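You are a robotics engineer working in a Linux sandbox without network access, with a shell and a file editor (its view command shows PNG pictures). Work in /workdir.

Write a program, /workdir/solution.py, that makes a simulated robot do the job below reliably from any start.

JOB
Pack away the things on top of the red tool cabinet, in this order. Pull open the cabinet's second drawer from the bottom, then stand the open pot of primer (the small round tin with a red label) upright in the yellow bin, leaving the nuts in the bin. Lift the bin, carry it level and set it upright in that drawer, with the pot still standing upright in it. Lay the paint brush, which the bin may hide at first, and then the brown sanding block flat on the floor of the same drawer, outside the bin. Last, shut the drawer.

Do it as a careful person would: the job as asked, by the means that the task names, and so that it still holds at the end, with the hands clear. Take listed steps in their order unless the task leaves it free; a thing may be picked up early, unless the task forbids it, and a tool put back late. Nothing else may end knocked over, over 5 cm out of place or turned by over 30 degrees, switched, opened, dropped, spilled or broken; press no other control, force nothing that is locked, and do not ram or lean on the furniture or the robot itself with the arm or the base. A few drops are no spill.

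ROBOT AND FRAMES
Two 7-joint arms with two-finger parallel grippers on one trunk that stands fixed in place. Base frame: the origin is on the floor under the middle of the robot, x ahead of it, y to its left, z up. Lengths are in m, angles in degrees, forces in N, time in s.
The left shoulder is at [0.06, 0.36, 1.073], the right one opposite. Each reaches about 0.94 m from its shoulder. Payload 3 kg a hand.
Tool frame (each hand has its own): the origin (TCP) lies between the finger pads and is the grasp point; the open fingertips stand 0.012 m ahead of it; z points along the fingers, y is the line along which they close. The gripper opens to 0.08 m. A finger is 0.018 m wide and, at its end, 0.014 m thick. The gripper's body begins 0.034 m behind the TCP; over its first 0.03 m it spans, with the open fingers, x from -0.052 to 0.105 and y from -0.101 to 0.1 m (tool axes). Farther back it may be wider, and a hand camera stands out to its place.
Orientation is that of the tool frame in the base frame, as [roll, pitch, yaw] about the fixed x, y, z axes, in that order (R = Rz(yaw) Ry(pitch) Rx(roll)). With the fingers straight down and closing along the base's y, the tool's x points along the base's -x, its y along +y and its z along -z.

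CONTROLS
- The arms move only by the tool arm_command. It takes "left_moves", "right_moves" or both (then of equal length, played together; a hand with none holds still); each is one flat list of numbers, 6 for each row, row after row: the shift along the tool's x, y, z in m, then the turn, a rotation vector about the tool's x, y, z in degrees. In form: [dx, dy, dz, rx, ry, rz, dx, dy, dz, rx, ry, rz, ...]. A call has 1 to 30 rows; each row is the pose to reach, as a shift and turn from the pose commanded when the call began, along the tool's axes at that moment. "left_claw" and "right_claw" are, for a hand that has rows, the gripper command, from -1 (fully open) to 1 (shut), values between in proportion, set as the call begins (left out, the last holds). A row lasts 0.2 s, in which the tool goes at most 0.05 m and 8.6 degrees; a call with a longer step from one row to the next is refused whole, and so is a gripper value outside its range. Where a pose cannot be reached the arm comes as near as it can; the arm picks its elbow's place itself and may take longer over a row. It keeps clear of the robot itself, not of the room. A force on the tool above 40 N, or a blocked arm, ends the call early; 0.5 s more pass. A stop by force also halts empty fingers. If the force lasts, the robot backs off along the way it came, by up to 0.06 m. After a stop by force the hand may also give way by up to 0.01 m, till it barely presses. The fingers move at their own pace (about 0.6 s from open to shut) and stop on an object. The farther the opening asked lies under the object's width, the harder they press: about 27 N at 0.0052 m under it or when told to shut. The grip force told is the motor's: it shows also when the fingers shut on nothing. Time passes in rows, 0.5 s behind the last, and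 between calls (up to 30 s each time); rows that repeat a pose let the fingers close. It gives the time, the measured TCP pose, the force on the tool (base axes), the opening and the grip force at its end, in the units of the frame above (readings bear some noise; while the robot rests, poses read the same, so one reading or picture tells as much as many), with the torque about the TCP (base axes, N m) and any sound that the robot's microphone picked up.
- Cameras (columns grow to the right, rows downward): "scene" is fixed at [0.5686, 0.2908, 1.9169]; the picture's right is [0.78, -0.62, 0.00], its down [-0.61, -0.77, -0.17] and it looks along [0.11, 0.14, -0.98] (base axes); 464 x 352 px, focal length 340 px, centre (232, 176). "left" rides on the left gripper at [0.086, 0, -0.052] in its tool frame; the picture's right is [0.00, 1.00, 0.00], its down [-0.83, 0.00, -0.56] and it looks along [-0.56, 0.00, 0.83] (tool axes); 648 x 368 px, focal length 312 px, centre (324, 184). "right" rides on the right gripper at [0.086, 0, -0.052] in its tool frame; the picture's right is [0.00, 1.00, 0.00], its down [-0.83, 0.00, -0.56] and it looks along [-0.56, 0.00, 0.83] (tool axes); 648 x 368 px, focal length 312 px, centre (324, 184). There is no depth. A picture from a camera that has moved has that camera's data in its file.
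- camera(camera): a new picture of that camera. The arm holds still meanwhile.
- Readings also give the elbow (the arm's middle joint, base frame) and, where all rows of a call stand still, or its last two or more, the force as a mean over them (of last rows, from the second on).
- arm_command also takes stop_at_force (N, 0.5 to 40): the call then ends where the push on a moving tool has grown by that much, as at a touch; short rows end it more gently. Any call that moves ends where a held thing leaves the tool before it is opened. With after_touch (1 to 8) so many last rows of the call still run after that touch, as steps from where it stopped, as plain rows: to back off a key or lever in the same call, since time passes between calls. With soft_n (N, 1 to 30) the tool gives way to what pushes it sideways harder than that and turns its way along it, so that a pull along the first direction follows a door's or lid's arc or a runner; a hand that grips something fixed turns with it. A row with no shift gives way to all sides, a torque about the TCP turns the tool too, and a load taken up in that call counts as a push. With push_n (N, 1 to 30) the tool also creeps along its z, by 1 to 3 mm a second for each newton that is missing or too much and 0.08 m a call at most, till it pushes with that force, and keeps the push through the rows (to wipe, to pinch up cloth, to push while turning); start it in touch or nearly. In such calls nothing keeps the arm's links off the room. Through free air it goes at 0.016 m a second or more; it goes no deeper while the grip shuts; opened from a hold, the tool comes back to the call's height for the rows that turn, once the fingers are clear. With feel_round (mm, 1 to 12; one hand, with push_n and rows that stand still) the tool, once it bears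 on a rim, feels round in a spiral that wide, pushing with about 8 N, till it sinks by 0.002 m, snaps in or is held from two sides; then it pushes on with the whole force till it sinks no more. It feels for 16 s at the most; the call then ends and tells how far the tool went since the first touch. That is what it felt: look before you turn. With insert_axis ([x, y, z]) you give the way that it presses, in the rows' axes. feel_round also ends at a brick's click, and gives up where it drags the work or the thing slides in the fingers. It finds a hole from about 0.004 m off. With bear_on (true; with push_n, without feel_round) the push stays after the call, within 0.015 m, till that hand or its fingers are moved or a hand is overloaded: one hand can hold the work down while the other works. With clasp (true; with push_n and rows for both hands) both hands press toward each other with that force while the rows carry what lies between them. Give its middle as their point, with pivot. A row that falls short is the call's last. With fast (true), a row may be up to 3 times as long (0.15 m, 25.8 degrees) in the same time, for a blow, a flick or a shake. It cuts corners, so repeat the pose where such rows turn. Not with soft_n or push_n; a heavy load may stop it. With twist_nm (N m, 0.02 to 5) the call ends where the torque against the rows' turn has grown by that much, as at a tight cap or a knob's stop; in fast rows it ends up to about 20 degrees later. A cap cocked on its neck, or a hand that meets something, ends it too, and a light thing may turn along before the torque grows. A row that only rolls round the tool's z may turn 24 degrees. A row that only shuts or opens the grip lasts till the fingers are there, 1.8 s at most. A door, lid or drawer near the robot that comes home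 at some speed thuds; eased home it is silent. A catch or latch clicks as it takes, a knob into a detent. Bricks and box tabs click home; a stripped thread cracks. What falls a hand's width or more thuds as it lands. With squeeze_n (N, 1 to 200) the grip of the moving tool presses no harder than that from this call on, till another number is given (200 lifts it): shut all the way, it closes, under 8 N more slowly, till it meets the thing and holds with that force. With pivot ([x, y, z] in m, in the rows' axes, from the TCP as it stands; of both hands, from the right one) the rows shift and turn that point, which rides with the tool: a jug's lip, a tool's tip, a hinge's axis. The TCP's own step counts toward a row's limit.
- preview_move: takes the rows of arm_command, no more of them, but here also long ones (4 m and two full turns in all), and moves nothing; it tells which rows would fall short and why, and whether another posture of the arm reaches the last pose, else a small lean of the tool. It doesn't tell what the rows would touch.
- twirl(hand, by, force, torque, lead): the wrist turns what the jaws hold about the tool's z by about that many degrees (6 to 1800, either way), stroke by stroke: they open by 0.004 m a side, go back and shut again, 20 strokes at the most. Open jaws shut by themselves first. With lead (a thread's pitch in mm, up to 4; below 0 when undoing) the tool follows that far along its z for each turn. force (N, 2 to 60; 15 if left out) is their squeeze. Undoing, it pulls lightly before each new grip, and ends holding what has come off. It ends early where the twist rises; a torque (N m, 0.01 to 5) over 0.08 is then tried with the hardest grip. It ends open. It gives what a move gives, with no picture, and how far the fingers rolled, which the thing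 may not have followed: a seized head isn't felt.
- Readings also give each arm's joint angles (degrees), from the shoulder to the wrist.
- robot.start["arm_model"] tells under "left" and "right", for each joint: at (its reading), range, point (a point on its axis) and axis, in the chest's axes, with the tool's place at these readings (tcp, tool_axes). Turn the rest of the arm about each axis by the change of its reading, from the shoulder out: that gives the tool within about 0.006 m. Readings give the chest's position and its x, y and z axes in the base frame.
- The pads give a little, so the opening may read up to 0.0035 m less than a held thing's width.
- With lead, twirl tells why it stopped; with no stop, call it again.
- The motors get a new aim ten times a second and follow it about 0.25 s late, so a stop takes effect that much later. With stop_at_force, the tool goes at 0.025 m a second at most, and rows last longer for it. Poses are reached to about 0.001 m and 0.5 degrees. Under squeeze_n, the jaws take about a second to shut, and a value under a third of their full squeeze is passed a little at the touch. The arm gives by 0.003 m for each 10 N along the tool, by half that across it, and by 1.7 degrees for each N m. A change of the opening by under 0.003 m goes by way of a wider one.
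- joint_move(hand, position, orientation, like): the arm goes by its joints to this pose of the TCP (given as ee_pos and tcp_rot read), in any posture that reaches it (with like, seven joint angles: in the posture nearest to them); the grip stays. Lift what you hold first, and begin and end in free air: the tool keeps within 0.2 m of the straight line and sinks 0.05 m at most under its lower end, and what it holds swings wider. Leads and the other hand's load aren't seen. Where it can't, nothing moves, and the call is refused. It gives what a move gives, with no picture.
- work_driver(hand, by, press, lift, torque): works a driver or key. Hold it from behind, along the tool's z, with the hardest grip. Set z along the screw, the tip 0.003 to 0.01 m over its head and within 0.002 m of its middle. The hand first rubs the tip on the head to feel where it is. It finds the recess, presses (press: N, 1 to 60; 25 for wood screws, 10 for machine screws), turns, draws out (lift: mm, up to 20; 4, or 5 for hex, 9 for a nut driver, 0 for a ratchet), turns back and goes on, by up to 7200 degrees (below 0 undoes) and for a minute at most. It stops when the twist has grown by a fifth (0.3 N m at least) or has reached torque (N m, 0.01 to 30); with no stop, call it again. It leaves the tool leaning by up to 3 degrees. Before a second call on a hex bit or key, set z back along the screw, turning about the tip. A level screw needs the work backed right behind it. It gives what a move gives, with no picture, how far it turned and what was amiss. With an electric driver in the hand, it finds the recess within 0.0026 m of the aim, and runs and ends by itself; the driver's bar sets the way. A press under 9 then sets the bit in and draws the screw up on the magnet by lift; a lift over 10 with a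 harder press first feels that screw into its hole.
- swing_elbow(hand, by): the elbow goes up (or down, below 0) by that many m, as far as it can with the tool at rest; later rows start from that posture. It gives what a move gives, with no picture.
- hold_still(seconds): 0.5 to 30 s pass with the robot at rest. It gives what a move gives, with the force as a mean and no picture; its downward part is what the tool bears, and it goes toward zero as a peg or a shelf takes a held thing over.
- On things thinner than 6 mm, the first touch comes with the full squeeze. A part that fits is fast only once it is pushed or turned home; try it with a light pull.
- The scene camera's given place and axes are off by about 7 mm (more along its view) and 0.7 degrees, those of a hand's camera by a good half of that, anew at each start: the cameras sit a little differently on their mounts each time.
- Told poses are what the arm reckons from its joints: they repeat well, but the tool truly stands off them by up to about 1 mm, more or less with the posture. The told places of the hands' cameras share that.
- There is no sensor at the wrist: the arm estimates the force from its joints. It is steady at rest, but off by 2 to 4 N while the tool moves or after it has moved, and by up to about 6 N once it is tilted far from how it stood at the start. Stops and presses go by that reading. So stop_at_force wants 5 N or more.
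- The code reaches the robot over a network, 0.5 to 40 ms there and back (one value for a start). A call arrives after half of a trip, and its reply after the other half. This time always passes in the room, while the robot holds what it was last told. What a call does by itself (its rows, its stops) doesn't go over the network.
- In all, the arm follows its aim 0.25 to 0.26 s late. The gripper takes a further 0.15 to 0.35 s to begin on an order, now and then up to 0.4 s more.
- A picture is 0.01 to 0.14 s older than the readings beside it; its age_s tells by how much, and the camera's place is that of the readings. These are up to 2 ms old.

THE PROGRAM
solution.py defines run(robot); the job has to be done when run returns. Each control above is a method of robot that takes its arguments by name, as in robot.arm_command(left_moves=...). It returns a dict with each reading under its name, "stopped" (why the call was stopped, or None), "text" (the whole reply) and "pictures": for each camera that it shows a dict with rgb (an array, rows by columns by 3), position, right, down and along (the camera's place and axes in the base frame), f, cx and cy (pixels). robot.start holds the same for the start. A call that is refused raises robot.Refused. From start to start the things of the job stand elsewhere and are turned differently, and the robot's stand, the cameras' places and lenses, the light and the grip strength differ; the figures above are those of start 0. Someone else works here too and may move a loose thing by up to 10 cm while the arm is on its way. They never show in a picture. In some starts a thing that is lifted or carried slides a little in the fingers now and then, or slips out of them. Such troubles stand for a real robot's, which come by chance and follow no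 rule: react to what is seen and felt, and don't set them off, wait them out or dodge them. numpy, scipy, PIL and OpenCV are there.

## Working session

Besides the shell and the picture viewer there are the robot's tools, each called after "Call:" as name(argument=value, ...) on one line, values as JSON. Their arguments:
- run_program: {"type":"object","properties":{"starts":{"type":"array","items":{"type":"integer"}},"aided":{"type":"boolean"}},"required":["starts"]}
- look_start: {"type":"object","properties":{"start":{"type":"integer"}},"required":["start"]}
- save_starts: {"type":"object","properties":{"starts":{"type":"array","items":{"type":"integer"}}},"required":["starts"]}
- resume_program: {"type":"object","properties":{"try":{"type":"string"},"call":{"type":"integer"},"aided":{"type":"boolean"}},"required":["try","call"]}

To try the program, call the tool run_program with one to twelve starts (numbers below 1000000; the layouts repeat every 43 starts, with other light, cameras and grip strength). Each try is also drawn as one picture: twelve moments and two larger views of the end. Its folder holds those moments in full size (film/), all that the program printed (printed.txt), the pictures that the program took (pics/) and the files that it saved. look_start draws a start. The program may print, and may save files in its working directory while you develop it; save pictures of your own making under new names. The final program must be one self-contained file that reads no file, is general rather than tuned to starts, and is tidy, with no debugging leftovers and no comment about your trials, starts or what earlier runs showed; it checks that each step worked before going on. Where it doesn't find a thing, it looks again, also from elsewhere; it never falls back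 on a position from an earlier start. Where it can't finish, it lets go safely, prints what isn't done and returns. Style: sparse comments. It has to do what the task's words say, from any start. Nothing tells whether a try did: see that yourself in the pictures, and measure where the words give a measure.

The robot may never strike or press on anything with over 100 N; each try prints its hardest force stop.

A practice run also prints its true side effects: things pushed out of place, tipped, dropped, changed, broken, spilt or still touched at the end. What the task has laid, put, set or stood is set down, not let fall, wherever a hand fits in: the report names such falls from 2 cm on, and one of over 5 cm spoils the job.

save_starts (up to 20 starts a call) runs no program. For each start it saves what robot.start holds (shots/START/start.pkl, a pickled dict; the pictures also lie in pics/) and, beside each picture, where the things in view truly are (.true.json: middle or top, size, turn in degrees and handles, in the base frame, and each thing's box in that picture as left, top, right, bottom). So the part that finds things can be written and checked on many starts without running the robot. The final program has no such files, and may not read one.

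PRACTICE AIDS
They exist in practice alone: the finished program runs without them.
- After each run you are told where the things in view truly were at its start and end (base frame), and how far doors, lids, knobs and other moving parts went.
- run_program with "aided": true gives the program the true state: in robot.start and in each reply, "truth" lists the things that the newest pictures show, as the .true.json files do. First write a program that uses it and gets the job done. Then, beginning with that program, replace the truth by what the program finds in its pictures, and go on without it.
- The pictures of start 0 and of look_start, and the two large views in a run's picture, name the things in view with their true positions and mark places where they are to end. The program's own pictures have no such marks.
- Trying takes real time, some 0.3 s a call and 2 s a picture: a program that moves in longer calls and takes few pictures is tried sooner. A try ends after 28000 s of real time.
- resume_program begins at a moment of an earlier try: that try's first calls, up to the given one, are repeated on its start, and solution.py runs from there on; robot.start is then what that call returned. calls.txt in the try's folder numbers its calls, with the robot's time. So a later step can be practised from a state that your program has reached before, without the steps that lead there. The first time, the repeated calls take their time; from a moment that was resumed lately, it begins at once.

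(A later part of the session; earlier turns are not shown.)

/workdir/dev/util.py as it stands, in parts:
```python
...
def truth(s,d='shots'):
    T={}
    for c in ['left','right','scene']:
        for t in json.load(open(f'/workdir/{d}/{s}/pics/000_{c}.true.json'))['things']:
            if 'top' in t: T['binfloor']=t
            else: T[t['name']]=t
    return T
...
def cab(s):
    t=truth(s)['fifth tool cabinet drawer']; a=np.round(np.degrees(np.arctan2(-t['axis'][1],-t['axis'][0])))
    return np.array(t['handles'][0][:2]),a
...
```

```bash
cd /workdir/dev; cat p5_view.py p5_eyes.py
```

```text
# ---------------------------------------------------------------- pictures

def climb(score, start, steps, rounds=5):
    """Pattern search for a nearby maximum, halving the steps each round. Gives the score and the place."""
    x, moves = np.array(start, float), np.diag(steps).astype(float)
    best = score(x)
    for _ in range(rounds):
        for _ in range(12):
            before = x
            for move in moves:
                for trial in (x + move, x - move):
                    if (value := score(trial)) > best:
                        best, x = value, trial
                        break
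            if x is before:
                break
            if (value := score(2 * x - before)) > best:
                best, x = value, 2 * x - before
        moves /= 2
    return best, x


def nudge(x):
    """A small pose from a shift and a rotation vector in degrees."""
    return pose(x[:3], Rotation.from_rotvec(x[3:], degrees=True).as_matrix())


def pick(image, pixels):
    """Values of an image between its pixels; zero outside."""
    grid = np.reshape(pixels, (-1, pixels.shape[-2], 2)).astype(np.float32)
    return cv2.remap(image, grid, None, cv2.INTER_LINEAR).reshape(pixels.shape[:-1] + image.shape[2:])


class View:
    """One picture, sorted into colours, with what is known to block its rays."""

    def __init__(self, picture, correction=np.eye(4)):
        self.f, self.centre = picture["f"], np.array([picture["cx"], picture["cy"]])
        self.place(camera_pose(picture) @ correction)
        self.rgb = cv2.GaussianBlur(picture["rgb"].astype(np.float32), (0, 0), .7)
        self.light = self.rgb.mean(2)
        r, g, b = np.log(self.rgb + 6).transpose(2, 0, 1)
        warm, sallow = r - g, g - b
        plain = (np.hypot(warm, sallow) < .2) & (self.light > 25) & (self.light < 100)
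        if plain.mean() > .03:
            warm, sallow = warm - np.median(warm[plain]), sallow - np.median(sallow[plain])
        hue, chroma = np.degrees(np.arctan2(sallow, warm)), np.hypot(warm, sallow)
        self.colours = np.select([(np.abs(hue) < 28) & (chroma > .22),
                                  (hue > 35) & (hue < 71) & (chroma > .22) & (self.light > 55),
                                  (hue >= 71) & (hue < 110) & (chroma > .36),
                                  self.light > 110], [RED, TAN, YELLOW, PALE], DARK)
        self.redness = np.clip(warm / .35 - .3, 0, 1) * (np.abs(hue) < 35) * self.rgb[..., 0] / 200
        self.depth = np.full(self.light.shape, 9.0, np.float32)

    def place(self, T):
        self.T, self.back, self.eye = T, inv(T), T[:3, 3]

    def pixels(self, points):
        local = apply(self.back, points)
        return local[..., :2] / np.maximum(local[..., 2:], .01) * self.f + self.centre

    def rays(self, pixels=None):
        if pixels is None:
            pixels = np.indices(self.light.shape)[::-1].transpose(1, 2, 0)
        return unit(np.insert((pixels - self.centre) / self.f, 2, 1.0, -1)) @ self.T[:3, :3].T

    def lift(self, pixels, z):
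        rays = self.rays(pixels)
        return self.eye + rays * (z - self.eye[2]) / rays[..., 2:]

    def hide(self, boxes=(), body=()):
        """Notes how far each ray gets before it meets one of the boxes or balls."""
        rays = self.rays().astype(np.float32)
        for x, y, z, c, s, hx, hy, hz, radius in boxes:
            R = np.array([[c, -s, 0], [s, c, 0], [0, 0, 1]], np.float32)
            pace = 1 / (np.tensordot(R.T, rays, (1, 2)) + 1e-9)
            middle = (((x, y, z) - self.eye) @ R).astype(np.float32)[:, None, None] * pace
            half = np.float32([hx + radius, hy + radius, hz])[:, None, None] * np.abs(pace)
            near, far = (middle - half).max(0), (middle + half).min(0)
            self.depth = np.where((near > 0) & (near < far), np.minimum(self.depth, near), self.depth)
        for *centre, radius in body:
            to = np.float32(centre - self.eye)
            if to @ to > radius ** 2:
                self.depth[rays @ to > np.sqrt(to @ to - radius ** 2)] = 0

    def cover(self, thing, T):
        margin = 2 * int(.004 * self.f / np.linalg.norm(apply(T, UP * thing.height) - self.eye)) + 3
        self.depth[cv2.dilate(self.stencil([thing.balls()[:, :3]] + thing.outline(), T), np.ones((margin, margin))) > 0] = 0

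    def shows(self, points):
        return pick(self.depth, self.pixels(points)) > np.linalg.norm(points - self.eye, axis=-1) - .02

    def window(self, area, height):
        """The pixels that can show a thing of this height which stands in an area."""
        rays, window = self.rays(), np.zeros(self.light.shape, bool)
        for z in np.linspace(.002, height, 2 + int(height / .02)):
            reach = (area.T[2, 3] + z - self.eye[2]) / np.minimum(rays[..., 2], -1e-6)
            local = apply(inv(area.T), self.eye + reach[..., None] * rays)
            window |= (reach > 0) & (reach < self.depth) & (np.abs(local[..., :2]) < area.half).all(-1)
        return window

    def outlines(self, parts, T):
        return [cv2.convexHull(np.int32(np.clip(self.pixels(apply(T, part)), -3000, 3000) * 16)) for part in parts]

    def stencil(self, parts, T, scale=1):
        """The outline of some convex parts at a pose, as a mask. With a scale it has room round the picture."""
        mask = np.zeros(self.light.shape, np.uint8)
        for outline in self.outlines(parts, T):
            cv2.fillConvexPoly(mask, outline // scale + np.int32(self.centre * 16 * (1 - 1 / scale)), 1, shift=4)
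        return mask

    def total(self, image, parts, T):
        return cv2.sumElems(cv2.copyTo(image, self.stencil(parts, T)))[0]

    def area_of(self, parts, T):
        return max(1, 9 * int(self.stencil(parts, T, 3).sum()))


def hand_correction(picture, tool, opening):
    """What a hand camera's told pose lacks, from where the edges of the finger pads lie in its picture."""
    view = View(picture)
    light = np.log(view.light + 10)
    shifts = np.array(list(itertools.product(np.arange(-44, 44.1, .5), repeat=2)))[:, None]
    edge = np.vstack([np.linspace((.009, .009, .007), (.009, .009, -.005), 10),
                      np.linspace((.007, .008, -.0055), (-.003, .0083, -.0055), 10)]) + (0, opening / 2, 0)
    corners, found = [], []
    for side in (-1, 1):
        points = apply(tool, edge * (1, side, 1))
        pixels = view.pixels(points) + shifts
        inside = pixels[..., 1] < len(light) - 1
        contrast = sum(np.clip(pick(light, pixels + (side * d, 0)) - pick(light, pixels - (side * d, 0)), -.3, most)
                       for d, most in ((1.2, 1), (4, .4)))
        corners.append(points[9])
        found.append(pixels[np.argmax((contrast * inside).sum(1) / np.maximum(inside.sum(1), 14)), 9])

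    def residuals(x):
        view.place(camera_pose(picture) @ nudge(x))
        return np.concatenate([(view.pixels(corners) - found).ravel() / 1.5, x[:3] / .004, x[3:] / .4])

    fit = least_squares(residuals, np.zeros(6), x_scale=[.004] * 3 + [.4] * 3)
    return nudge(fit.x) if fit.cost < 15 else np.eye(4)


# ---------------------------------------------------------------- finding things

Area = namedtuple("Area", "T half")
Sighting = namedtuple("Sighting", "pose fit shown clear")


def rim_marks(count=40):
    """Points along the middle of the cabinet's rim, and the outward direction at each."""
    t = np.linspace(-.94, .94, count)
    points = [(.2607 + s * .2255, .335 * k, RIM) for s in (-1, 1) for k in t]
    points += [(.26 + .225 * k, s * .335, RIM) for s in (-1, 1) for k in t]
    return np.array(points), np.repeat([(-1, 0, 0), (1, 0, 0), (0, -1, 0), (0, 1, 0)], count, 0)


def guess_cabinet(view):
    """The cabinet's pose, by sliding the rim over a map of the picture at the rim's height."""
    cell, (points, outward) = .006, rim_marks()
    xs, ys = np.arange(-.2, 1.7, cell), np.arange(-1.3, 1.3, cell)
    grid = corners(xs, ys, [RIM]).reshape(len(xs), len(ys), 3)
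    red = cv2.dilate(pick(np.minimum(view.redness, .5), view.pixels(grid)), np.ones((2, 2)))
    dark = pick(np.float32(view.colours == DARK), view.pixels(grid))
    found = []
    for yaw in np.arange(-90, 90, 1.5):
        score = 0
        for image, width, weight in ((red, 0, 1), (red, -.02, -1), (dark, -.025, .15)):
            kernel = np.zeros((151, 151), np.float32)
            cells = apply(turn("z", yaw), points - (.26, 0, 0) + width * outward)[:, :2] / cell
            kernel[tuple(cells.round().astype(int).T + 75)] = weight / len(cells)
            score = score + cv2.filter2D(image, -1, kernel, borderType=cv2.BORDER_CONSTANT)
        best = np.unravel_index(score.argmax(), score.shape)
        found.append((score[best], *grid[best][:2], yaw))
    _, x, y, yaw = max(found)
    if (x, y) @ turn("z", yaw)[:2, 0] < 0:
        yaw += 180
    return flat(x, y, 0, yaw) @ shift(x=-.26)


def fit_rim(view, C, camera_doubt, cabinet_doubt, pivot=np.eye(4)):
    """Moves camera and cabinet, each as far as it is in doubt (m, degrees), till the rim fits the picture.

    Gives the camera's change, the cabinet's pose and the share of each of the four sides that was seen."""
    told, (points, outward) = view.T, rim_marks()
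    doubts = np.concatenate([np.repeat(camera_doubt, 3), np.repeat(cabinet_doubt, (2, 1))])
    noise = np.linalg.norm(apply(C, (.26, 0, RIM)) - view.eye) / view.f
    band = np.repeat([-.5, 1, -.5], 20) / 20

    def place(x):
        change = pivot @ nudge(x[:6]) @ inv(pivot)
        view.place(told @ change)
        return change, C @ flat(.26 + x[6], x[7], 0, x[8]) @ shift(x=-.26)

    def misses(x):
        back = inv(place(x)[1])
        return ((apply(back, view.lift(pixels, RIM)) - points) * outward).sum(1)

    x = np.zeros(9)
    for reach in (.06, .03, .02):
        offsets = np.arange(-reach, reach, .0005)[:, None]
        cabinet = place(x)[1]
        across = view.pixels(apply(cabinet, points[:, None] + offsets * outward[:, None]))
        ridge = cv2.filter2D(pick(view.redness, across), -1, band[None])[:, 30:-30]
        pixels = across[np.arange(len(points)), ridge.argmax(1) + 30]
        seen = (ridge.max(1) > .12) & (pick(np.ones_like(view.light), across)[:, 26:-26].min(1) > (reach < .03) - .01)
        for scale in (6, 1):
            x = least_squares(lambda x: np.concatenate([np.arcsinh(misses(x)[seen] / noise / scale), x / doubts]),
                              x, x_scale=doubts).x
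    seen &= np.abs(misses(x)) < 2 * noise
    return *place(x), seen.reshape(4, -1).mean(1)


def drawer_out(view, C):
    """How far the drawer stands out, by its bright handle, red front and dark inside; None if they don't show."""
    outs = np.arange(.06, .39, .001)
    marks = corners(-outs, np.linspace(-.27, .27, 28), [.559]).reshape(len(outs), -1, 3)

    def share(colour, x):
        return pick(np.float32(view.colours == colour), view.pixels(apply(C, marks + (x, 0, 0))))

    shown = view.shows(apply(C, marks)) & view.shows(apply(C, marks + (.065, 0, 0)))
    match = share(PALE, .012) * share(RED, .037) * share(DARK, .065)
    match *= (2 + share(PALE, .025) - share(PALE, .033)) / 3
    match = np.convolve((match * shown).sum(1) / np.maximum(shown.sum(1), 8), np.hanning(7) / 3, "same")
    return outs[match.argmax()] if match.max() > .35 else None


def polish_pot(view, T, window):
    """Moves a pot so that its bright rim lies on the one in the picture. Gives how clear that is, and the pose."""
    blue, known = np.log(view.rgb[..., 2] + 15), np.float32(window)
    distance = np.linalg.norm(T[:3, 3] - view.eye)
    width = max(.0025, 1.8 * distance / view.f)
    rings = [ring(.0505 + d, Pot.height, 60) + T[:3, 3] for d in (0, width, -width)]

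    def ridge(offsets):
        rim, outer, inner = (view.pixels(points + offsets[..., None, :]) for points in rings)
        steps = [np.clip(pick(blue, rim) - pick(blue, other), -.15, .3) for other in (outer, inner)]
        return ((steps[0] + .6 * steps[1]) * (pick(known, outer) > .99)).mean(-1)

    offsets = np.arange(-.033, .034, .0015)
    offsets = corners(offsets, offsets, (-.003, 0, .003) if distance < .4 else [0])
    offset = offsets[np.argmax(ridge(offsets) - 2 * np.linalg.norm(offsets, axis=1))]
    clear, offset = climb(ridge, offset, (.001, .001, .001 * (distance < .4)), 2)
    return clear, shift(*offset[:2]) @ T


def first_guesses(view, thing, area, evidence):
    """Poses that put the thing on the largest patches of its colour."""
    middle = np.vstack(thing.looks[0][0]).mean(0)
    level = area.T[2, 3] + middle[2]
    density = view.f / max(.1, (level - view.eye[2]) / min(view.T[2, 2], -.5))
    thick = cv2.morphologyEx(np.uint8(evidence > .5), cv2.MORPH_OPEN, np.ones((max(2, int(.4 * thing.half[1] * density)),) * 2))
    _, _, stats, centres = cv2.connectedComponentsWithStats(thick)
    for i in np.argsort(-stats[1:, 4])[:4] + 1:
        if stats[i, 4] > .1 * np.prod(thing.half) * density ** 2:
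            p = view.lift(centres[i], level)
            yield [(*(p - apply(turn("z", yaw), middle))[:2], yaw) for yaw in range(0, thing.period or 1, 15)]


def evidence_for(view, thing, area):
    """The pixels that can show the thing in an area, and for each of its looks what each pixel says."""
    window, colours = view.window(area, thing.height), view.colours
    if isinstance(thing, Pot):
        colours = np.where((colours == PALE) & ~view.window(area, .002), UNSURE, colours)
    return window, [np.float32([*weights, min(weights[RED], 0), 0])[colours] * window for _, weights in thing.looks]


def sight(view, thing, area, guess=None):
    """The best match of a thing that stands in an area. One that is turned like the guess is preferred."""
    window, evidence = evidence_for(view, thing, area)
    back, limit = inv(area.T), np.add(area.half, .015 - thing.half[1])

    def at(x):
        return flat(*apply(area.T, (*np.clip(apply(back, (*x[:2], 0))[:2], -limit, limit), 0)), x[2])

    def score(x):
        T = at(x)
        total = sum(view.total(image, parts, T) for image, (parts, _) in zip(evidence, thing.looks))
        if guess is not None and abs(wrap(x[2] - yaw_of(guess))) < 45:
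            total *= 1 + .04 * np.sum((T[:3, 3] - view.eye) ** 2)
        return total - 1e3 * np.hypot(*T[:2, 3] - x[:2])

    steps = np.array([.016, .016, 8 if thing.period else 0])
    matches = [climb(score, x, steps, 3) for turned in first_guesses(view, thing, area, evidence[0])
               for x in sorted(turned, key=score)[-4:]]
    matches = [climb(score, x, steps / 6, 3) for _, x in sorted(matches, key=lambda m: m[0])[-2:]]
    guesses = [] if guess is None else [(*guess[:2, 3], yaw_of(guess))]
    matches += [climb(score, x, steps / 3, 4) for x in guesses]
    if matches and isinstance(thing, Bin):
        matches.append(climb(score, max(matches, key=lambda m: m[0])[1] + (0, 0, 180), steps / 2, 5))
    best, x = max(matches, key=lambda m: m[0], default=(0, None))
    if best <= 0:
        return Sighting(None, 0, 0, 0)
    clear, T = 1, at(x)
    if isinstance(thing, Pot):
        clear, T = max((polish_pot(view, at(x), window) for x in [x] + guesses), key=lambda m: m[0])
    parts, whole = thing.looks[0][0], view.stencil(thing.outline(), T)
    halo = 2 * int(.012 * view.f / np.linalg.norm(T[:3, 3] - view.eye)) + 3
    inside = view.stencil(parts, T)
    around = cv2.dilate(whole, np.ones((halo, halo))) - cv2.dilate(whole, np.ones((3, 3)))
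    good, bad, stray = ((evidence[0] * mask).clip(0).sum() for mask in (inside, -1.0 * inside, around))
    return Sighting(T, good / (good + bad + stray + 1), good / view.area_of(parts, T), clear)


def plausible(thing, sighting, expected):
    """Whether a match is the thing. More is asked of one that lies where the thing was not expected."""
    fit, shown = (thing.least_fit, .18) if expected else (thing.least_fit + .14, .4)
    return sighting.fit > fit and sighting.shown > shown and sighting.clear > .12


def absent(view, thing, area):
    """Whether the picture plainly shows that a thing is not where it was."""
    parts = thing.looks[0][0]
    against = np.float32(evidence_for(view, thing, area)[1][0] < 0)
    return view.total(against, parts, thing.pose) > .5 * view.area_of(parts, thing.pose)


class Eyes:
    """Keeps what a job knows of the room in step with the pictures."""

    def __init__(self, job):
        self.job = job
        self.corrections = {"scene": np.eye(4)}
        for arm in job.arms:
            self.corrections[arm.side] = hand_correction(self.picture(arm.side), arm.T, arm.opening)

    def picture(self, camera):
        return SHOT(self, camera)  #D
        return self.job.robot.camera(camera=camera)["pictures"][camera]

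    def view(self, camera):
        view = View(self.picture(camera), self.corrections[camera])
        for arm in self.job.arms:
            body = moved(arm.T, finger_balls(arm.opening)) if arm.side == camera else arm.body()
            view.hide(body=body + (0, 0, 0, .003 if arm.side == camera else .012))
        return view

    def find_cabinet(self):
        """A first, rough place of the cabinet from the scene camera. Tells whether it was found."""
        view = self.view("scene")
        _, self.job.cabinet, sides = fit_rim(view, guess_cabinet(view), (.007, .7), (.05, 5))
        CAB(self, "find", sides)  #D
        return np.sort(sides)[1] > .15

    def measure_cabinet(self, arm):
        """Its exact place from a hand camera above it. Tells whether enough of its rim was seen."""
        view = self.view(arm.side)
        change, C, sides = fit_rim(view, self.job.cabinet, (.0007, .3), (.03, 3), pose(inv(arm.mount)[:3, 3]))
        if min(sides[:2].max(), sides[2:].max()) < .4 or gap(C, self.job.cabinet)[0] > .05:
            CAB(self, "measure FAILED", sides)  #D
            return False
        self.job.cabinet = C
        CAB(self, "measure", sides)  #D
        self.corrections[arm.side] = self.corrections[arm.side] @ change
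        self.update(view, self.job.things)
        return True

    def align_scene(self):
        change, _, sides = fit_rim(self.view("scene"), self.job.cabinet, (.007, .7), (.0005, .05))
        if np.sort(sides)[1] > .15:
            self.corrections["scene"] = self.corrections["scene"] @ change

    def areas(self, thing):
        job = self.job
        areas = {"top": Area(job.cabinet @ shift(.26, 0, MAT), (.216, .326))}
        if job.out > .15:
            areas["drawer"] = Area(job.cabinet @ shift((DRAWER_FRONT + .06 - job.out) / 2, 0, DRAWER_FLOOR),
                                   ((job.out + .06 - DRAWER_FRONT) / 2, .285))
        if thing is job.pot and job.bin.pose is not None:
            areas["bin"] = Area(job.bin.pose @ shift(z=NUTS), (.11, .068))
        return areas

    def discover(self, view, thing):
        """The best plain sighting of a thing wherever it may stand, or None."""
        found = [(name == "bin", sight(view, thing, area)) for name, area in self.areas(thing).items()]
        SIGHT(thing, found)  #D
        found = [(inside, s.fit * s.shown ** .3, s) for inside, s in found if plausible(thing, s, expected=False)]
        return max(found, key=lambda f: f[:2])[2] if found else None

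    def recognise(self, view, thing):
        """A sighting of a thing at or near its last place, or None. Forgets that place if it is plainly empty."""
        area = self.areas(thing).get(self.job.place_of(thing))
        if area is None:
            return None
        sighting = sight(view, thing, area, thing.pose)
        SIGHT(thing, [("near", sighting)])  #D
        if sighting.pose is not None:
            way = gap(sighting.pose, thing.pose)[0]
            if way < .14 and plausible(thing, sighting, expected=way < .03):
                return sighting
        if absent(view, thing, area):
            self.job.put(thing, None)
        return None

    def follow(self, view, thing):
        """Moves a thing to where the view shows it. Tells whether it was seen."""
        sighting = None if thing.pose is None else self.recognise(view, thing)
        if thing.pose is None:
            sighting = self.discover(view, thing)
        if sighting is None:
            return False
        T, before = sighting.pose, thing.pose
        error = .005 * np.linalg.norm(T[:3, 3] - view.eye) / sighting.shown ** 2
        if before is not None:
            spin = wrap((yaw_of(T) - yaw_of(before)) * 360 / thing.period) * thing.period / 360 if thing.period else 0
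            T = flat(*T[:3, 3], yaw_of(before) + spin)
            if error > 1.5 * thing.error and gap(T, before)[0] + np.radians(abs(spin)) * thing.half[0] < 2.5 * error:
                return True
        self.job.put(thing, T, error)
        return True

    def update(self, view, things):
        """Follows some things in a view. Gives those that were seen."""
        job, seen = self.job, []
        fixed = furniture(job.cabinet, job.out)
        view.hide(fixed[:1] + fixed[6:12] + STAND)
        rim = view.stencil([corners(*spans, (MAT, RIM)) for spans in (
            ((.02, .046), (-.35, .35)), ((.475, .5), (-.35, .35)),
            ((.02, .5), (-.35, -.324)), ((.02, .5), (.324, .35)))], job.cabinet)
        view.colours = np.where(rim & (view.colours == RED), CABINET, view.colours)
        for thing in (job.bin, job.pot, job.block, job.brush):
            if thing in things and self.follow(view, thing):
                seen.append(thing)
            if thing is job.bin and thing.pose is not None:
                view.hide(thing.boxes())
            if thing is job.pot and thing.pose is not None:
                view.cover(thing, thing.pose)
        CHECK(self, view, things, seen)  #D
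        return seen

    def survey(self, camera="scene"):
        return self.update(self.view(camera), self.job.things)

    def drawer(self):
        """How far the scene camera sees the drawer stand out; None if it doesn't."""
        view, fixed = self.view("scene"), furniture(self.job.cabinet, 0)
        view.hide(fixed[:1] + fixed[6:8] + STAND)
        return drawer_out(view, self.job.cabinet)

    def inspect(self, arm, thing):
        """Measures a thing anew from close by. Tells whether it was seen."""
        thing.error = np.inf
        return thing in self.update(self.view(arm.side), [thing])

    def look_past(self, camera, held, things):
        view = self.view(camera)
        view.cover(held, held.pose)
        return self.update(view, things)
```

```bash
cd /workdir/dev; cat fake.py aided.py lib.py pk.py; cat /tmp/fake_all.txt
```

```text
import sys,time,io,contextlib,traceback,os
sys.path.insert(0,'/workdir/dev'); os.environ['OMP_NUM_THREADS']='1'; os.environ['OPENBLAS_NUM_THREADS']='1'
import numpy as np, util
src=''.join(open('/workdir/dev/'+f).read() for f in 'p0_head.py p1_kin.py p2_plan.py p3_arm.py p4_things.py p6_job.py p7_run.py dbg.py aided.py'.split())
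open('/tmp/fk_%d.py'%os.getpid(),'w').write(src); exec(compile(src,'/tmp/fk_%d.py'%os.getpid(),'exec'))
class Fake:
    class Refused(Exception): pass
    def __init__(s,n,jolt=None):
        s.start=util.start(n); T=util.truth(n); s.kin={h:Kinematics(h,s.start) for h in SIDES}
        s.q={h:np.array(s.start[h+'_joint angles'],float) for h in SIDES}; s.w={h:.08 for h in SIDES}
        o,a=util.cab(n); s.C=flat(*o,0,a); s.out=0; s.things=[Pot(),Bin(),Brush(),Block()]; s.held={}; s.clock=0; s.calls=0; s.minroom=1; s.tt=T
        for th in s.things:
            t=T[NAMES[th.name]]; th.pose=flat(*t['centre'][:2],MAT,t['yaw']-90*(th.name=='bin'))
        s.start['truth']=s.truth(); s.jolt=jolt; s.rng=np.random.default_rng(n)
    def truth(s):
        d=dict(s.tt['fifth tool cabinet drawer']); d['now']=s.out; d['handles']=[apply(s.C,(-s.out,0,.538))]; d['axis']=-s.C[:3,0]
        return [d]+[dict(name=NAMES[t.name],centre=(t.pose[:3,3]+UP*t.height/2).round(4).tolist(),yaw=round(yaw_of(t.pose)+90*(t.name=='bin'),1),tilt=0) for t in s.things]
    def reply(s,stopped=None):
        s.calls+=1; r=dict(clock=round(s.clock,1),stopped=stopped,text='',pictures={})
        for h in SIDES:
            T=s.kin[h].tool(s.q[h]); r.update({h+'_ee_pos':T[:3,3],h+'_tcp_rot':Rotation.from_matrix(T[:3,:3]).as_euler('xyz',degrees=True),h+'_joint angles':s.q[h],h+'_grip_width':round(s.w[h],4),h+'_ft_force':[0,0,0],h+'_ft_torque':[0,0,0],h+'_finger_force':0})
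        return r
    def camera(s,camera): return dict(s.reply(),truth=s.truth())
    def hold_still(s,seconds): return s.reply()
    def inbin(s): return np.linalg.norm(s.things[0].pose[:3,3]-s.things[1].pose[:3,3])<.05
    def setout(s,out):
        for t in s.things:
            if t.pose[2,3]<.5: t.pose=shift(*s.C[:3,0]*(s.out-out))@t.pose
        s.out=out
    def put(s,h,q,drag=False):
        A=s.kin[h].tool(s.q[h]); s.q[h]=q; T=s.kin[h].tool(q); hd=s.held.get(h)
        if hd=='handle': s.setout(s.out-(T[:3,3]-A[:3,3])@s.C[:3,0])
        elif hd:
            th,g=hd; new=T@inv(g)
            if th.name=='bin': new=flat(*(T[:3,3]-flat(0,0,0,yaw_of(new))[:3,:3]@g[:3,3]),yaw_of(new))
            if th.name=='bin' and s.inbin(): s.things[0].pose=new@inv(th.pose)@s.things[0].pose
            th.pose=new
        elif s.w[h]<.001:
            tips=apply(inv(s.C)@T,[(x,0,z) for x in(-.009,.009) for z in (.012,0,-.012,-.024)]); tips=tips[(tips[:,2]<.558)&(tips[:,2]>.5)]
            if len(tips):
                if tips[:,0].mean()>.02-s.out and s.out>.05: s.setout(max(s.out,.044-tips[:,0].min()))
                else:
                    s.setout(max(0,min(s.out,-.004-tips[:,0].max())))
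                    if tips[:,0].max()>-.003: return 'touch'
            tip=apply(T,(-.009,0,.012))
            for th in s.things[2:]:
                l=apply(inv(th.pose),tip)
                if (np.abs(l[:2])<th.half).all() and l[2]<th.height+(.002 if drag else -.001):
                    if drag: th.pose=shift(*(tip-apply(A,(-.009,0,.012)))*(1,1,0))@th.pose
                    elif T[2,3]<A[2,3]: return 'touch'
        o='left' if h=='right' else 'right'; c,r,_=s.kin[o].body(s.q[o],HAND_BALLS)
        bx=furniture(s.C,s.out)+[b for t in s.things if not(hd and hd!='handle' and (hd[0] is t or (hd[0].name=='bin' and t.name=='pot'))) for b in t.boxes()]
        room=Space(s.kin[h],bx,np.column_stack([c[0],r]),HAND_BALLS).room(q)[0]
        if room<min(-.004,s.minroom): print('TIGHT %.3f'%room,h,q.round(),T[:3,3].round(3))
        s.minroom=min(s.minroom,room)
        if hd and hd!='handle':
            z=hd[0].pose[2,3]; base=DRAWER_FLOOR if z<.6 else (MAT+.012*(hd[0].name=='pot' and s.inbin()))
            if -.02<z-base<0 and T[2,3]<A[2,3] and (z<.6 or apply(inv(s.C),hd[0].pose[:3,3])[0]>.03): return 'touch'
    def joint_move(s,hand,position,orientation,like):
        s.clock+=1.3
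        for q in np.linspace(s.q[hand],like,5)[1:]: s.put(hand,q)
        return s.reply()
    def arm_command(s,**k):
        h='left' if 'left_moves' in k else 'right'; T0=s.kin[h].tool(s.q[h]); rows=np.reshape(k[h+'_moves'],(-1,6)); s.clock+=.5+.2*len(rows)
        if h+'_claw' in k:
            w=(1-k[h+'_claw'])*.04
            if w<.001 and s.w[h]>.001:
                if np.abs(apply(inv(s.C),T0[:3,3])[[0,2]]-(-s.out,HANDLE)).max()<.01: s.held[h]='handle'; w=.026
                if np.abs(np.abs(apply(inv(s.C),T0[:3,3])[1:])-(WALL,.494)).max()<.005: s.held[h]='handle'; w=.006
                for th in s.things:
                    g=inv(th.pose)@T0
                    for G in th.grasps():
                        if (np.linalg.norm(G.T[:3,3]-g[:3,3])<.006 or th.name=='pot' and abs(np.hypot(*g[:2,3])-.05)<.004 and .05<g[2,3]<.072): s.held[h]=(th,g); w=G.width
            elif w>s.w[h] and h in s.held:
                hd=s.held.pop(h)
                if hd!='handle':
                    th=hd[0]; z=th.pose[2,3]; th.pose=flat(*th.pose[:2,3],DRAWER_FLOOR if z<.6 else (MAT+.012*(th.name=='pot' and s.inbin())),yaw_of(th.pose))
            s.w[h]=w
        prev=T0
        for r in rows:
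            T=T0@pose(r[:3],Rotation.from_rotvec(r[3:],degrees=True).as_matrix()); d,a=gap(prev,T); prev=T
            if d>.05 or a>8.6: raise s.Refused('long row')
            q,ok=s.kin[h].settle(s.q[h][None],T,6)
            if not ok[0] or s.kin[h].slack(q[0])<0: print('SHORT',h,q[0].round(),ok); break
            if s.put(h,q[0],'push_n' in k) and 'stop_at_force' in k: return s.reply('touch')
        return s.reply()
def one(n,verbose=False):
    f=Fake(n); buf=io.StringIO(); _LOG[0]=buf; _N[0]=0; t=time.process_time(); res='ok'
    with contextlib.redirect_stdout(buf):
        try: run(f)
        except Trouble as e: res='TROUBLE '+str(e)
        except Exception: res='CRASH '+traceback.format_exc()
    txt=buf.getvalue(); res=res if 'Stopped' not in txt else txt[txt.index('Stopped'):][:90]; open('/tmp/fake_%d.txt'%n,'w').write(txt)
    return f'{n}: {res} calls {f.calls} clock {f.clock:.0f} cpu {time.process_time()-t:.0f} room {f.minroom:.3f} plans {txt.count("PLAN ")-txt.count("REPLAN")} drags {txt.count("push_n")} short {txt.count("SHORT")} outs {[l.split()[2] for l in txt.splitlines() if l.startswith("OUT")]} replans {txt.count("REPLAN")} failed {txt.count("FAILED")} depth {[l.split("]")[0].split()[-1] for l in txt.splitlines() if l.startswith(("PLAN pot","PLAN bin"))]} end {f.out:.3f}'
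if __name__=='__main__':
    from multiprocessing import Pool
    L=[int(a) for a in sys.argv[1:]] or range(43)
    with Pool(2) as p:
        for r in p.imap(one,L): print(r,flush=True)
class Eyes:
    def __init__(s,job): s.job=job
    def get(s): TRUTH(s.job.robot.camera(camera='scene'))
    def find_cabinet(s): s.get(); s.job.cabinet=TCAB(); return True
    def measure_cabinet(s,arm): s.survey(); return True
    def align_scene(s): pass
    def drawer(s):
        s.get(); o=_TR['fifth tool cabinet drawer']['now']; return o-.006 if o>.06 else None
    def see(s,things):
        s.get()
        for th in sorted(things,key=lambda t:t.name!='bin'):
            T=TPOSE(th)
            if th.name=='pot' and th.pose is not None: T=flat(*T[:3,3],yaw_of(th.pose))
            s.job.put(th,T,.001)
        return list(things)
    def survey(s,camera='scene'): return s.see(s.job.things)
    def inspect(s,arm,th): return th in s.see([th])
    def look_past(s,c,held,things): return s.see(things)
def HELD(*a): pass
import sys,os; sys.path.insert(0,'/workdir/dev'); os.environ['OMP_NUM_THREADS']='1'; os.environ['OPENBLAS_NUM_THREADS']='1'
import util,data,pickle,time,re
_src=''.join(open('/workdir/dev/'+f).read() for f in 'p0_head.py p1_kin.py p2_plan.py p3_arm.py p4_things.py p5_view.py p5_eyes.py'.split() if os.path.exists('/workdir/dev/'+f))
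open('/tmp/lib_src.py','w').write(_src); exec(compile(_src,'/tmp/lib_src.py','exec'))
cv2.setNumThreads(1)
def toolof(st,h): return pose(st[h+'_ee_pos'],Rotation.from_euler('xyz',st[h+'_tcp_rot'],degrees=True).as_matrix())
M0=pose((.0861,0,-.0518),np.transpose([(0,1,0),unit((-.8266,0,-.5628)),unit((-.5628,0,.8266))]))
def corr(s,h):
    st=util.start(s); p=st['pictures'][h]
    return hand_correction(p,camera_pose(p)@inv(M0),st[h+'_grip_width'])
def tpose(T,th):
    t=T[data.NAMES[th.name]]; return flat(*t['centre'][:2],t['centre'][2]-th.height/2,t['yaw']-90*(th.name=='bin'))
def sno(f): return int(re.search(r'start(\d+)',f).group(1))
import sys,pickle,cv2,numpy as np
out,cols,scale=sys.argv[1],int(sys.argv[2]),float(sys.argv[3]); ims=[]
for f in sys.argv[4:]:
    im=cv2.resize(pickle.load(open(f,'rb'))['pic']['rgb'][:,:,::-1],None,fx=scale,fy=scale,interpolation=cv2.INTER_AREA if scale<1 else cv2.INTER_CUBIC)
    cv2.putText(im,f.replace('runs/','').replace('start','')[:-4],(3,12),0,0.4,(0,255,0),1); ims.append(im)
h=max(i.shape[0] for i in ims); w=max(i.shape[1] for i in ims)
W=np.zeros((h*((len(ims)+cols-1)//cols),w*cols,3),np.uint8)
for k,i in enumerate(ims): W[k//cols*h:k//cols*h+i.shape[0],k%cols*w:k%cols*w+i.shape[1]]=i
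cv2.imwrite(out,W)
0: ok calls 250 clock 326 cpu 53 room -0.005 plans 5 drags 0 short 0 outs ['0.160', '0.369', '0.000'] replans 0 failed 0 depth ['0.058', '0.057', '0.102'] end 0.000
1: ok calls 216 clock 285 cpu 24 room 0.005 plans 4 drags 0 short 0 outs ['0.160', '0.369', '0.000'] replans 0 failed 0 depth ['0.057', '0.102'] end 0.000
2: ok calls 290 clock 377 cpu 78 room -0.002 plans 4 drags 1 short 0 outs ['0.160', '0.369', '0.220', '0.000'] replans 0 failed 0 depth ['0.057', '0.102'] end 0.000
3: ok calls 261 clock 343 cpu 60 room 0.002 plans 5 drags 0 short 0 outs ['0.160', '0.369', '0.000'] replans 0 failed 0 depth ['0.057', '0.057', '0.102'] end 0.000
4: ok calls 316 clock 403 cpu 49 room 0.003 plans 6 drags 0 short 0 outs ['0.160', '0.369', '0.220', '0.000'] replans 0 failed 0 depth ['0.056', '0.057', '0.057', '0.102'] end 0.000
5: ok calls 285 clock 370 cpu 56 room 0.005 plans 5 drags 0 short 0 outs ['0.160', '0.369', '0.220', '0.000'] replans 0 failed 0 depth ['0.062', '0.057', '0.102'] end 0.000
6: Stopped: the tool cabinet was not found. Not done: open the drawer, stand the pot in the b calls 8 clock 6 cpu 0 room 0.060 plans 0 drags 0 short 0 outs [] replans 0 failed 0 depth [] end 0.000
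7: ok calls 281 clock 367 cpu 59 room -0.011 plans 4 drags 1 short 0 outs ['0.160', '0.369', '0.220', '0.000'] replans 0 failed 0 depth ['0.057', '0.102'] end 0.000
8: ok calls 265 clock 348 cpu 49 room 0.003 plans 4 drags 0 short 0 outs ['0.120', '0.354', '0.220', '0.000'] replans 0 failed 0 depth ['0.057', '0.102'] end 0.000
9: ok calls 284 clock 369 cpu 52 room -0.002 plans 4 drags 1 short 0 outs ['0.160', '0.369', '0.220', '0.000'] replans 0 failed 0 depth ['0.057', '0.102'] end 0.000
10: ok calls 304 clock 389 cpu 53 room -0.000 plans 5 drags 1 short 0 outs ['0.160', '0.369', '0.220', '0.000'] replans 0 failed 0 depth ['0.056', '0.057', '0.102'] end 0.000
11: ok calls 274 clock 353 cpu 43 room 0.005 plans 4 drags 0 short 0 outs ['0.160', '0.369', '0.220', '0.000'] replans 0 failed 0 depth ['0.057', '0.102'] end 0.000
12: ok calls 284 clock 365 cpu 46 room 0.005 plans 4 drags 1 short 0 outs ['0.160', '0.369', '0.220', '0.000'] replans 0 failed 0 depth ['0.057', '0.102'] end 0.000
13: ok calls 225 clock 301 cpu 55 room 0.008 plans 4 drags 0 short 0 outs ['0.160', '0.369', '0.000'] replans 0 failed 0 depth ['0.057', '0.102'] end 0.000
14: ok calls 294 clock 381 cpu 64 room 0.006 plans 6 drags 0 short 0 outs ['0.160', '0.369', '0.000'] replans 0 failed 0 depth ['0.102', '0.066', '0.057', '0.102'] end 0.000
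15: ok calls 294 clock 378 cpu 69 room 0.007 plans 6 drags 0 short 0 outs ['0.160', '0.369', '0.000'] replans 0 failed 0 depth ['0.102', '0.062', '0.057', '0.102'] end 0.000
16: ok calls 275 clock 356 cpu 76 room -0.008 plans 4 drags 0 short 0 outs ['0.140', '0.354', '0.220', '0.000'] replans 0 failed 0 depth ['0.057', '0.102'] end 0.000
17: ok calls 288 clock 376 cpu 80 room -0.005 plans 4 drags 1 short 0 outs ['0.160', '0.369', '0.220', '0.000'] replans 0 failed 0 depth ['0.057', '0.102'] end 0.000
18: ok calls 286 clock 372 cpu 51 room -0.009 plans 4 drags 1 short 0 outs ['0.160', '0.369', '0.220', '0.000'] replans 0 failed 0 depth ['0.057', '0.102'] end 0.000
19: ok calls 215 clock 287 cpu 37 room 0.005 plans 4 drags 0 short 0 outs ['0.160', '0.369', '0.000'] replans 0 failed 0 depth ['0.057', '0.102'] end 0.000
20: ok calls 328 clock 426 cpu 53 room 0.003 plans 4 drags 1 short 0 outs ['0.160', '0.369', '0.220', '0.000'] replans 0 failed 0 depth ['0.057', '0.102'] end 0.000
21: Stopped: the tool cabinet was not found. Not done: open the drawer, stand the pot in the b calls 8 clock 6 cpu 0 room 0.060 plans 0 drags 0 short 0 outs [] replans 0 failed 0 depth [] end 0.000
22: ok calls 226 clock 298 cpu 97 room -0.005 plans 4 drags 0 short 0 outs ['0.160', '0.369', '0.000'] replans 0 failed 0 depth ['0.057', '0.102'] end 0.000
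23: ok calls 285 clock 372 cpu 49 room 0.005 plans 4 drags 1 short 0 outs ['0.160', '0.369', '0.220', '0.000'] replans 0 failed 0 depth ['0.057', '0.102'] end 0.000
24: ok calls 330 clock 422 cpu 75 room -0.004 plans 6 drags 0 short 0 outs ['0.160', '0.369', '0.220', '0.000'] replans 0 failed 0 depth ['0.056', '0.057', '0.057', '0.102'] end 0.000
25: ok calls 310 clock 400 cpu 230 room -0.000 plans 5 drags 1 short 0 outs ['0.140', '0.354', '0.220', '0.000'] replans 0 failed 0 depth ['0.057', '0.057', '0.102'] end 0.000
26: ok calls 291 clock 376 cpu 71 room -0.005 plans 4 drags 1 short 0 outs ['0.160', '0.369', '0.220', '0.000'] replans 0 failed 0 depth ['0.057', '0.102'] end 0.000
27: ok calls 283 clock 369 cpu 46 room 0.005 plans 4 drags 1 short 0 outs ['0.160', '0.369', '0.220', '0.000'] replans 0 failed 0 depth ['0.057', '0.102'] end 0.000
28: ok calls 303 clock 392 cpu 193 room -0.007 plans 4 drags 1 short 0 outs ['0.160', '0.369', '0.220', '0.000'] replans 0 failed 0 depth ['0.057', '0.102'] end 0.000
29: Stopped: the pot did not get into the bin. Not done: stand the pot in the bin, set the bin calls 388 clock 424 cpu 143 room 0.010 plans 12 drags 0 short 0 outs ['0.160', '0.369'] replans 0 failed 0 depth ['0.056', '0.056', '0.056', '0.056', '0.056', '0.056', '0.056', '0.056', '0.056', '0.056', '0.056', '0.056'] end 0.365
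30: ok calls 267 clock 344 cpu 50 room -0.006 plans 4 drags 0 short 0 outs ['0.160', '0.369', '0.220', '0.000'] replans 0 failed 0 depth ['0.057', '0.102'] end 0.000
31: ok calls 276 clock 364 cpu 55 room 0.005 plans 4 drags 0 short 0 outs ['0.160', '0.369', '0.220', '0.000'] replans 0 failed 0 depth ['0.057', '0.102'] end 0.000
32: ok calls 278 clock 360 cpu 48 room 0.001 plans 4 drags 1 short 0 outs ['0.160', '0.369', '0.220', '0.000'] replans 0 failed 0 depth ['0.057', '0.102'] end 0.000
33: ok calls 320 clock 411 cpu 38 room 0.003 plans 6 drags 0 short 0 outs ['0.160', '0.369', '0.220', '0.000'] replans 0 failed 0 depth ['0.057', '0.057', '0.057', '0.102'] end 0.000
34: ok calls 283 clock 364 cpu 59 room 0.007 plans 6 drags 0 short 0 outs ['0.160', '0.369', '0.000'] replans 0 failed 0 depth ['0.102', '0.062', '0.057', '0.102'] end 0.000
35: Stopped: no arm can make the stroke. Not done: lay the brush in the drawer, lay the sandin calls 186 clock 227 cpu 27 room 0.007 plans 4 drags 0 short 0 outs ['0.160', '0.369'] replans 0 failed 0 depth ['0.056', '0.056', '0.065', '0.102'] end 0.365
36: ok calls 265 clock 348 cpu 49 room 0.003 plans 4 drags 0 short 0 outs ['0.160', '0.369', '0.220', '0.000'] replans 0 failed 0 depth ['0.057', '0.102'] end 0.000
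37: ok calls 259 clock 343 cpu 54 room 0.005 plans 4 drags 0 short 0 outs ['0.160', '0.369', '0.220', '0.000'] replans 0 failed 0 depth ['0.057', '0.102'] end 0.000
38: Stopped: the tool cabinet was not found. Not done: open the drawer, stand the pot in the b calls 9 clock 8 cpu 0 room 0.060 plans 0 drags 0 short 0 outs [] replans 0 failed 0 depth [] end 0.000
39: ok calls 278 clock 365 cpu 67 room -0.003 plans 4 drags 1 short 0 outs ['0.160', '0.369', '0.220', '0.000'] replans 0 failed 0 depth ['0.057', '0.102'] end 0.000
40: ok calls 306 clock 396 cpu 50 room 0.005 plans 5 drags 1 short 0 outs ['0.160', '0.369', '0.220', '0.000'] replans 0 failed 0 depth ['0.102', '0.057', '0.102'] end 0.000
41: Stopped: no arm can make the stroke. Not done: lay the brush in the drawer, lay the sandin calls 152 clock 187 cpu 14 room 0.005 plans 2 drags 1 short 0 outs ['0.160', '0.369'] replans 0 failed 0 depth ['0.057', '0.102'] end 0.365
42: Stopped: the pot did not get into the bin. Not done: stand the pot in the bin, set the bin calls 348 clock 369 cpu 124 room 0.010 plans 12 drags 0 short 0 outs ['0.160', '0.369'] replans 0 failed 0 depth ['0.056', '0.056', '0.056', '0.056', '0.056', '0.056', '0.056', '0.056', '0.056', '0.056', '0.056', '0.056'] end 0.365
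```

```bash
cd /workdir/dev; grep -E "PLAN|FAILED|Stopped" /tmp/fake_29.txt | head -30; echo; grep -E "PLAN|FAILED|Stopped" /tmp/fake_42.txt | head -16; echo; grep -E "PLAN|FAILED|Stopped|DRAG" /tmp/fake_35.txt; echo;  grep -E "PLAN|FAILED|Stopped|DRAG" /tmp/fake_41.txt; cat util.py why.py; python - <<'E'
import sys; sys.path.insert(0,'/workdir/dev')
import util
for n in (6,29,35,41,42,23):
    T=util.truth(n); print(n,util.cab(n),{k:(v['centre'],v['yaw']) for k,v in T.items() if k in('primer pot','nut bin','paint brush','sanding block')})
E
```

```text
PLAN pot right cost 0.38 grasp [ 0.032 -0.038  0.056] tilt 8 place [ 0.14 -0.21  0.96] 179 (0.04, 0.02, 0.0, 0.0) 13 cpu 887
PLAN pot right cost 0.42 grasp [0.043 0.025 0.056] tilt 8 place [ 0.17 -0.18  0.96] 179 (0.04, 0.02, 0.0, 0.0) 12 cpu 900
PLAN pot right cost 0.24 grasp [0.043 0.025 0.056] tilt 8 place [ 0.14 -0.21  0.96] 179 (0.04, 0.02, 0.0, 0.0) 11 cpu 910
PLAN pot right cost 0.42 grasp [0.043 0.025 0.056] tilt 8 place [ 0.17 -0.18  0.96] 179 (0.04, 0.02, 0.0, 0.0) 12 cpu 923
PLAN pot right cost 0.24 grasp [0.043 0.025 0.056] tilt 8 place [ 0.14 -0.21  0.96] 179 (0.04, 0.02, 0.0, 0.0) 11 cpu 931
PLAN pot right cost 0.42 grasp [0.043 0.025 0.056] tilt 8 place [ 0.17 -0.18  0.96] 179 (0.04, 0.02, 0.0, 0.0) 12 cpu 944
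PLAN pot right cost 0.24 grasp [0.043 0.025 0.056] tilt 8 place [ 0.14 -0.21  0.96] 179 (0.04, 0.02, 0.0, 0.0) 11 cpu 955
PLAN pot right cost 0.42 grasp [0.043 0.025 0.056] tilt 8 place [ 0.17 -0.18  0.96] 179 (0.04, 0.02, 0.0, 0.0) 12 cpu 968
PLAN pot right cost 0.24 grasp [0.043 0.025 0.056] tilt 8 place [ 0.14 -0.21  0.96] 179 (0.04, 0.02, 0.0, 0.0) 11 cpu 978
PLAN pot right cost 0.42 grasp [0.043 0.025 0.056] tilt 8 place [ 0.17 -0.18  0.96] 179 (0.04, 0.02, 0.0, 0.0) 12 cpu 991
PLAN pot right cost 0.24 grasp [0.043 0.025 0.056] tilt 8 place [ 0.14 -0.21  0.96] 179 (0.04, 0.02, 0.0, 0.0) 11 cpu 1001
PLAN pot right cost 0.42 grasp [0.043 0.025 0.056] tilt 8 place [ 0.17 -0.18  0.96] 179 (0.04, 0.02, 0.0, 0.0) 12 cpu 1015
Stopped: the pot did not get into the bin. Not done: stand the pot in the bin, set the bin in the drawer, lay the brush in the drawer, lay the sanding block in the drawer, shut the drawer.

PLAN pot right cost 1.71 grasp [-0.032  0.038  0.056] tilt 8 place [ 0.14 -0.21  0.96] 90 (0.04, 0.02, 0.0, 0.0) 14 cpu 1269
PLAN pot right cost 2.07 grasp [-0.032  0.038  0.056] tilt 8 place [ 0.11 -0.18  0.96] 90 (0.04, 0.02, 0.0, 0.0) 12 cpu 1280
PLAN pot right cost 1.95 grasp [-0.032  0.038  0.056] tilt 8 place [ 0.14 -0.21  0.96] 90 (0.04, 0.02, 0.0, 0.0) 12 cpu 1287
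PLAN pot right cost 2.07 grasp [-0.032  0.038  0.056] tilt 8 place [ 0.11 -0.18  0.96] 90 (0.04, 0.02, 0.0, 0.0) 12 cpu 1299
PLAN pot right cost 1.95 grasp [-0.032  0.038  0.056] tilt 8 place [ 0.14 -0.21  0.96] 90 (0.04, 0.02, 0.0, 0.0) 12 cpu 1308
PLAN pot right cost 2.07 grasp [-0.032  0.038  0.056] tilt 8 place [ 0.11 -0.18  0.96] 90 (0.04, 0.02, 0.0, 0.0) 12 cpu 1319
PLAN pot right cost 1.95 grasp [-0.032  0.038  0.056] tilt 8 place [ 0.14 -0.21  0.96] 90 (0.04, 0.02, 0.0, 0.0) 12 cpu 1328
PLAN pot right cost 2.07 grasp [-0.032  0.038  0.056] tilt 8 place [ 0.11 -0.18  0.96] 90 (0.04, 0.02, 0.0, 0.0) 12 cpu 1339
PLAN pot right cost 1.95 grasp [-0.032  0.038  0.056] tilt 8 place [ 0.14 -0.21  0.96] 90 (0.04, 0.02, 0.0, 0.0) 12 cpu 1348
PLAN pot right cost 2.07 grasp [-0.032  0.038  0.056] tilt 8 place [ 0.11 -0.18  0.96] 90 (0.04, 0.02, 0.0, 0.0) 12 cpu 1360
PLAN pot right cost 1.95 grasp [-0.032  0.038  0.056] tilt 8 place [ 0.14 -0.21  0.96] 90 (0.04, 0.02, 0.0, 0.0) 12 cpu 1370
PLAN pot right cost 2.07 grasp [-0.032  0.038  0.056] tilt 8 place [ 0.11 -0.18  0.96] 90 (0.04, 0.02, 0.0, 0.0) 12 cpu 1381
Stopped: the pot did not get into the bin. Not done: stand the pot in the bin, set the bin in the drawer, lay the brush in the drawer, lay the sanding block in the drawer, shut the drawer.

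PLAN pot right cost 2.07 grasp [-0.043  0.025  0.056] tilt 8 place [ 0.14 -0.21  0.96] 69 (0.04, 0.02, 0.0, 0.0) 15 cpu 1118
PLAN pot right cost 2.15 grasp [-0.043 -0.025  0.056] tilt 8 place [ 0.11 -0.18  0.96] 84 (0.04, 0.02, 0.0, 0.0) 13 cpu 1126
PLAN pot left cost 2.69 grasp [0.017 0.047 0.065] tilt 15 place [ 0.173 -0.011  0.973] -21 (0.16, 0.02, 0.0, 0.0) 31 cpu 1131
PLAN bin left cost 0.57 grasp [0.    0.07  0.102] tilt -0 place [-0.165 -0.19   0.366] 0 (0.04, 0.02, 0.0, 0.0) 45 cpu 1132
Stopped: no arm can make the stroke. Not done: lay the brush in the drawer, lay the sanding block in the drawer, shut the drawer.

PLAN pot right cost 2.05 grasp [0.043 0.025 0.057] tilt 22 place [0.152 0.    0.973] 40 (0.16, 0.1, 0.0, 0.0) 27 cpu 1259
PLAN bin left cost 0.67 grasp [0.    0.07  0.102] tilt -0 place [-0.164 -0.19   0.366] 0 (0.04, 0.02, 0.0, 0.15) 43 cpu 1261
DRAG brush
Stopped: no arm can make the stroke. Not done: lay the brush in the drawer, lay the sanding block in the drawer, shut the drawer.
import json,pickle,numpy as np,cv2
def truth(s,d='shots'):
    T={}
    for c in ['left','right','scene']:
        for t in json.load(open(f'/workdir/{d}/{s}/pics/000_{c}.true.json'))['things']:
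            if 'top' in t: T['binfloor']=t
            else: T[t['name']]=t
    return T
def start(s): return pickle.load(open(f'/workdir/shots/{s}/start.pkl','rb'))
def cab(s):
    t=truth(s)['fifth tool cabinet drawer']; a=np.round(np.degrees(np.arctan2(-t['axis'][1],-t['axis'][0])))
    return np.array(t['handles'][0][:2]),a
def tobase(s,P):
    o,a=cab(s); c,sn=np.cos(np.radians(a)),np.sin(np.radians(a)); P=np.asarray(P,float)
    return np.stack([o[0]+c*P[...,0]-sn*P[...,1],o[1]+sn*P[...,0]+c*P[...,1],P[...,2]],-1)
def proj(p,P):
    d=np.asarray(P,float)-p['position']; z=d@p['along']
    z=np.where(z>0.01,z,np.nan)
    return np.stack([p['cx']+p['f']*(d@p['right'])/z,p['cy']+p['f']*(d@p['down'])/z],-1)
def ray(p,u,v):
    return np.array(p['along'])+np.array(p['right'])*(u-p['cx'])/p['f']+np.array(p['down'])*(v-p['cy'])/p['f']
def hit(p,u,v,z,ax=2):
    r=ray(p,u,v); return p['position']+r*(z-p['position'][ax])/r[ax]
def tri(obs):
    A=np.zeros((3,3)); b=np.zeros(3)
    for p,u,v in obs:
        r=ray(p,u,v); r/=np.linalg.norm(r); M=np.eye(3)-np.outer(r,r); A+=M; b+=M@p['position']
    return np.linalg.solve(A,b)
def loadpic(f):
    if f.endswith('.pkl'): return pickle.load(open(f,'rb'))
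    p={k:(np.array(v) if isinstance(v,list) else v) for k,v in json.load(open(f[:-4]+'.json')).items()}; p['rgb']=cv2.imread(f)[:,:,::-1].copy(); return p
from fake import *
def why(space,q):
    c,r,link=space.kin.body(q,space.riding); r=r+np.where(link<6,.012,np.where(link==6,.005,0)); out=[]
    for i,(b,f) in enumerate([(b,0) for b in space.boxes]+[(b,2) for b in STAND]):
        d=np.where(link>=f,distance(c[0],b)-r,9); out.append((round(float(d.min()),3),'box%d'%i if i<len(space.boxes) else 'stand%d'%(i-len(space.boxes)),'link%d'%link[d.argmin()]))
    out.append((round(float((space.kin.slack(q)-3)/200),3),'limit',int(np.argmin(np.minimum(q-space.kin.low,space.kin.high-q)))+1)); out.append((round(float(q[3]-31)/200,3),'elbow',0))
    return round(float(space.room(q)[0]),3),sorted(out)[:2]
def job(n,out=.365):
    f=Fake(n); f.out=out; f.start['truth']=f.truth(); j=Job(f); j.eyes.find_cabinet(); j.choose_parking(); return f,j
6 (array([0.608, 0.1  ]), np.float64(-0.0)) {'primer pot': ([0.723, -0.165, 0.997], -138.0), 'nut bin': ([0.76, 0.1, 1.022], -180.0), 'paint brush': ([0.948, 0.314, 0.968], -94.0), 'sanding block': ([0.834, 0.352, 0.975], 67.0)}
29 (array([ 0.558, -0.05 ]), np.float64(-0.0)) {'primer pot': ([0.795, -0.3, 0.997], -53.0), 'nut bin': ([0.796, -0.048, 1.022], -91.0), 'paint brush': ([0.913, 0.1, 0.968], 9.0), 'sanding block': ([0.79, 0.22, 0.975], 149.0)}
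35 (array([0.558, 0.05 ]), np.float64(-0.0)) {'primer pot': ([0.862, -0.195, 0.997], -62.0), 'nut bin': ([0.731, 0.039, 1.022], 159.0), 'paint brush': ([0.886, 0.238, 0.968], 88.0), 'sanding block': ([0.774, 0.279, 0.975], -135.0)}
41 (array([ 0.558, -0.05 ]), np.float64(-0.0)) {'primer pot': ([0.928, -0.264, 0.997], 178.0), 'nut bin': ([0.71, -0.05, 1.022], -180.0), 'paint brush': ([0.911, 0.168, 0.968], -82.0), 'sanding block': ([0.765, 0.192, 0.975], -180.0)}
42 (array([0.558, 0.05 ]), np.float64(-0.0)) {'primer pot': ([0.809, -0.175, 0.997], 1.0), 'nut bin': ([0.71, 0.05, 1.022], -180.0), 'paint brush': ([0.911, 0.195, 0.968], -66.0), 'sanding block': ([0.71, 0.247, 0.975], 80.0)}
23 (array([ 0.558, -0.25 ]), np.float64(-0.0)) {'primer pot': ([0.918, -0.506, 0.997], -28.0), 'nut bin': ([0.721, -0.306, 1.022], -5.0), 'paint brush': ([0.945, -0.116, 0.968], 78.0), 'sanding block': ([0.709, 0.015, 0.975], -2.0)}
```

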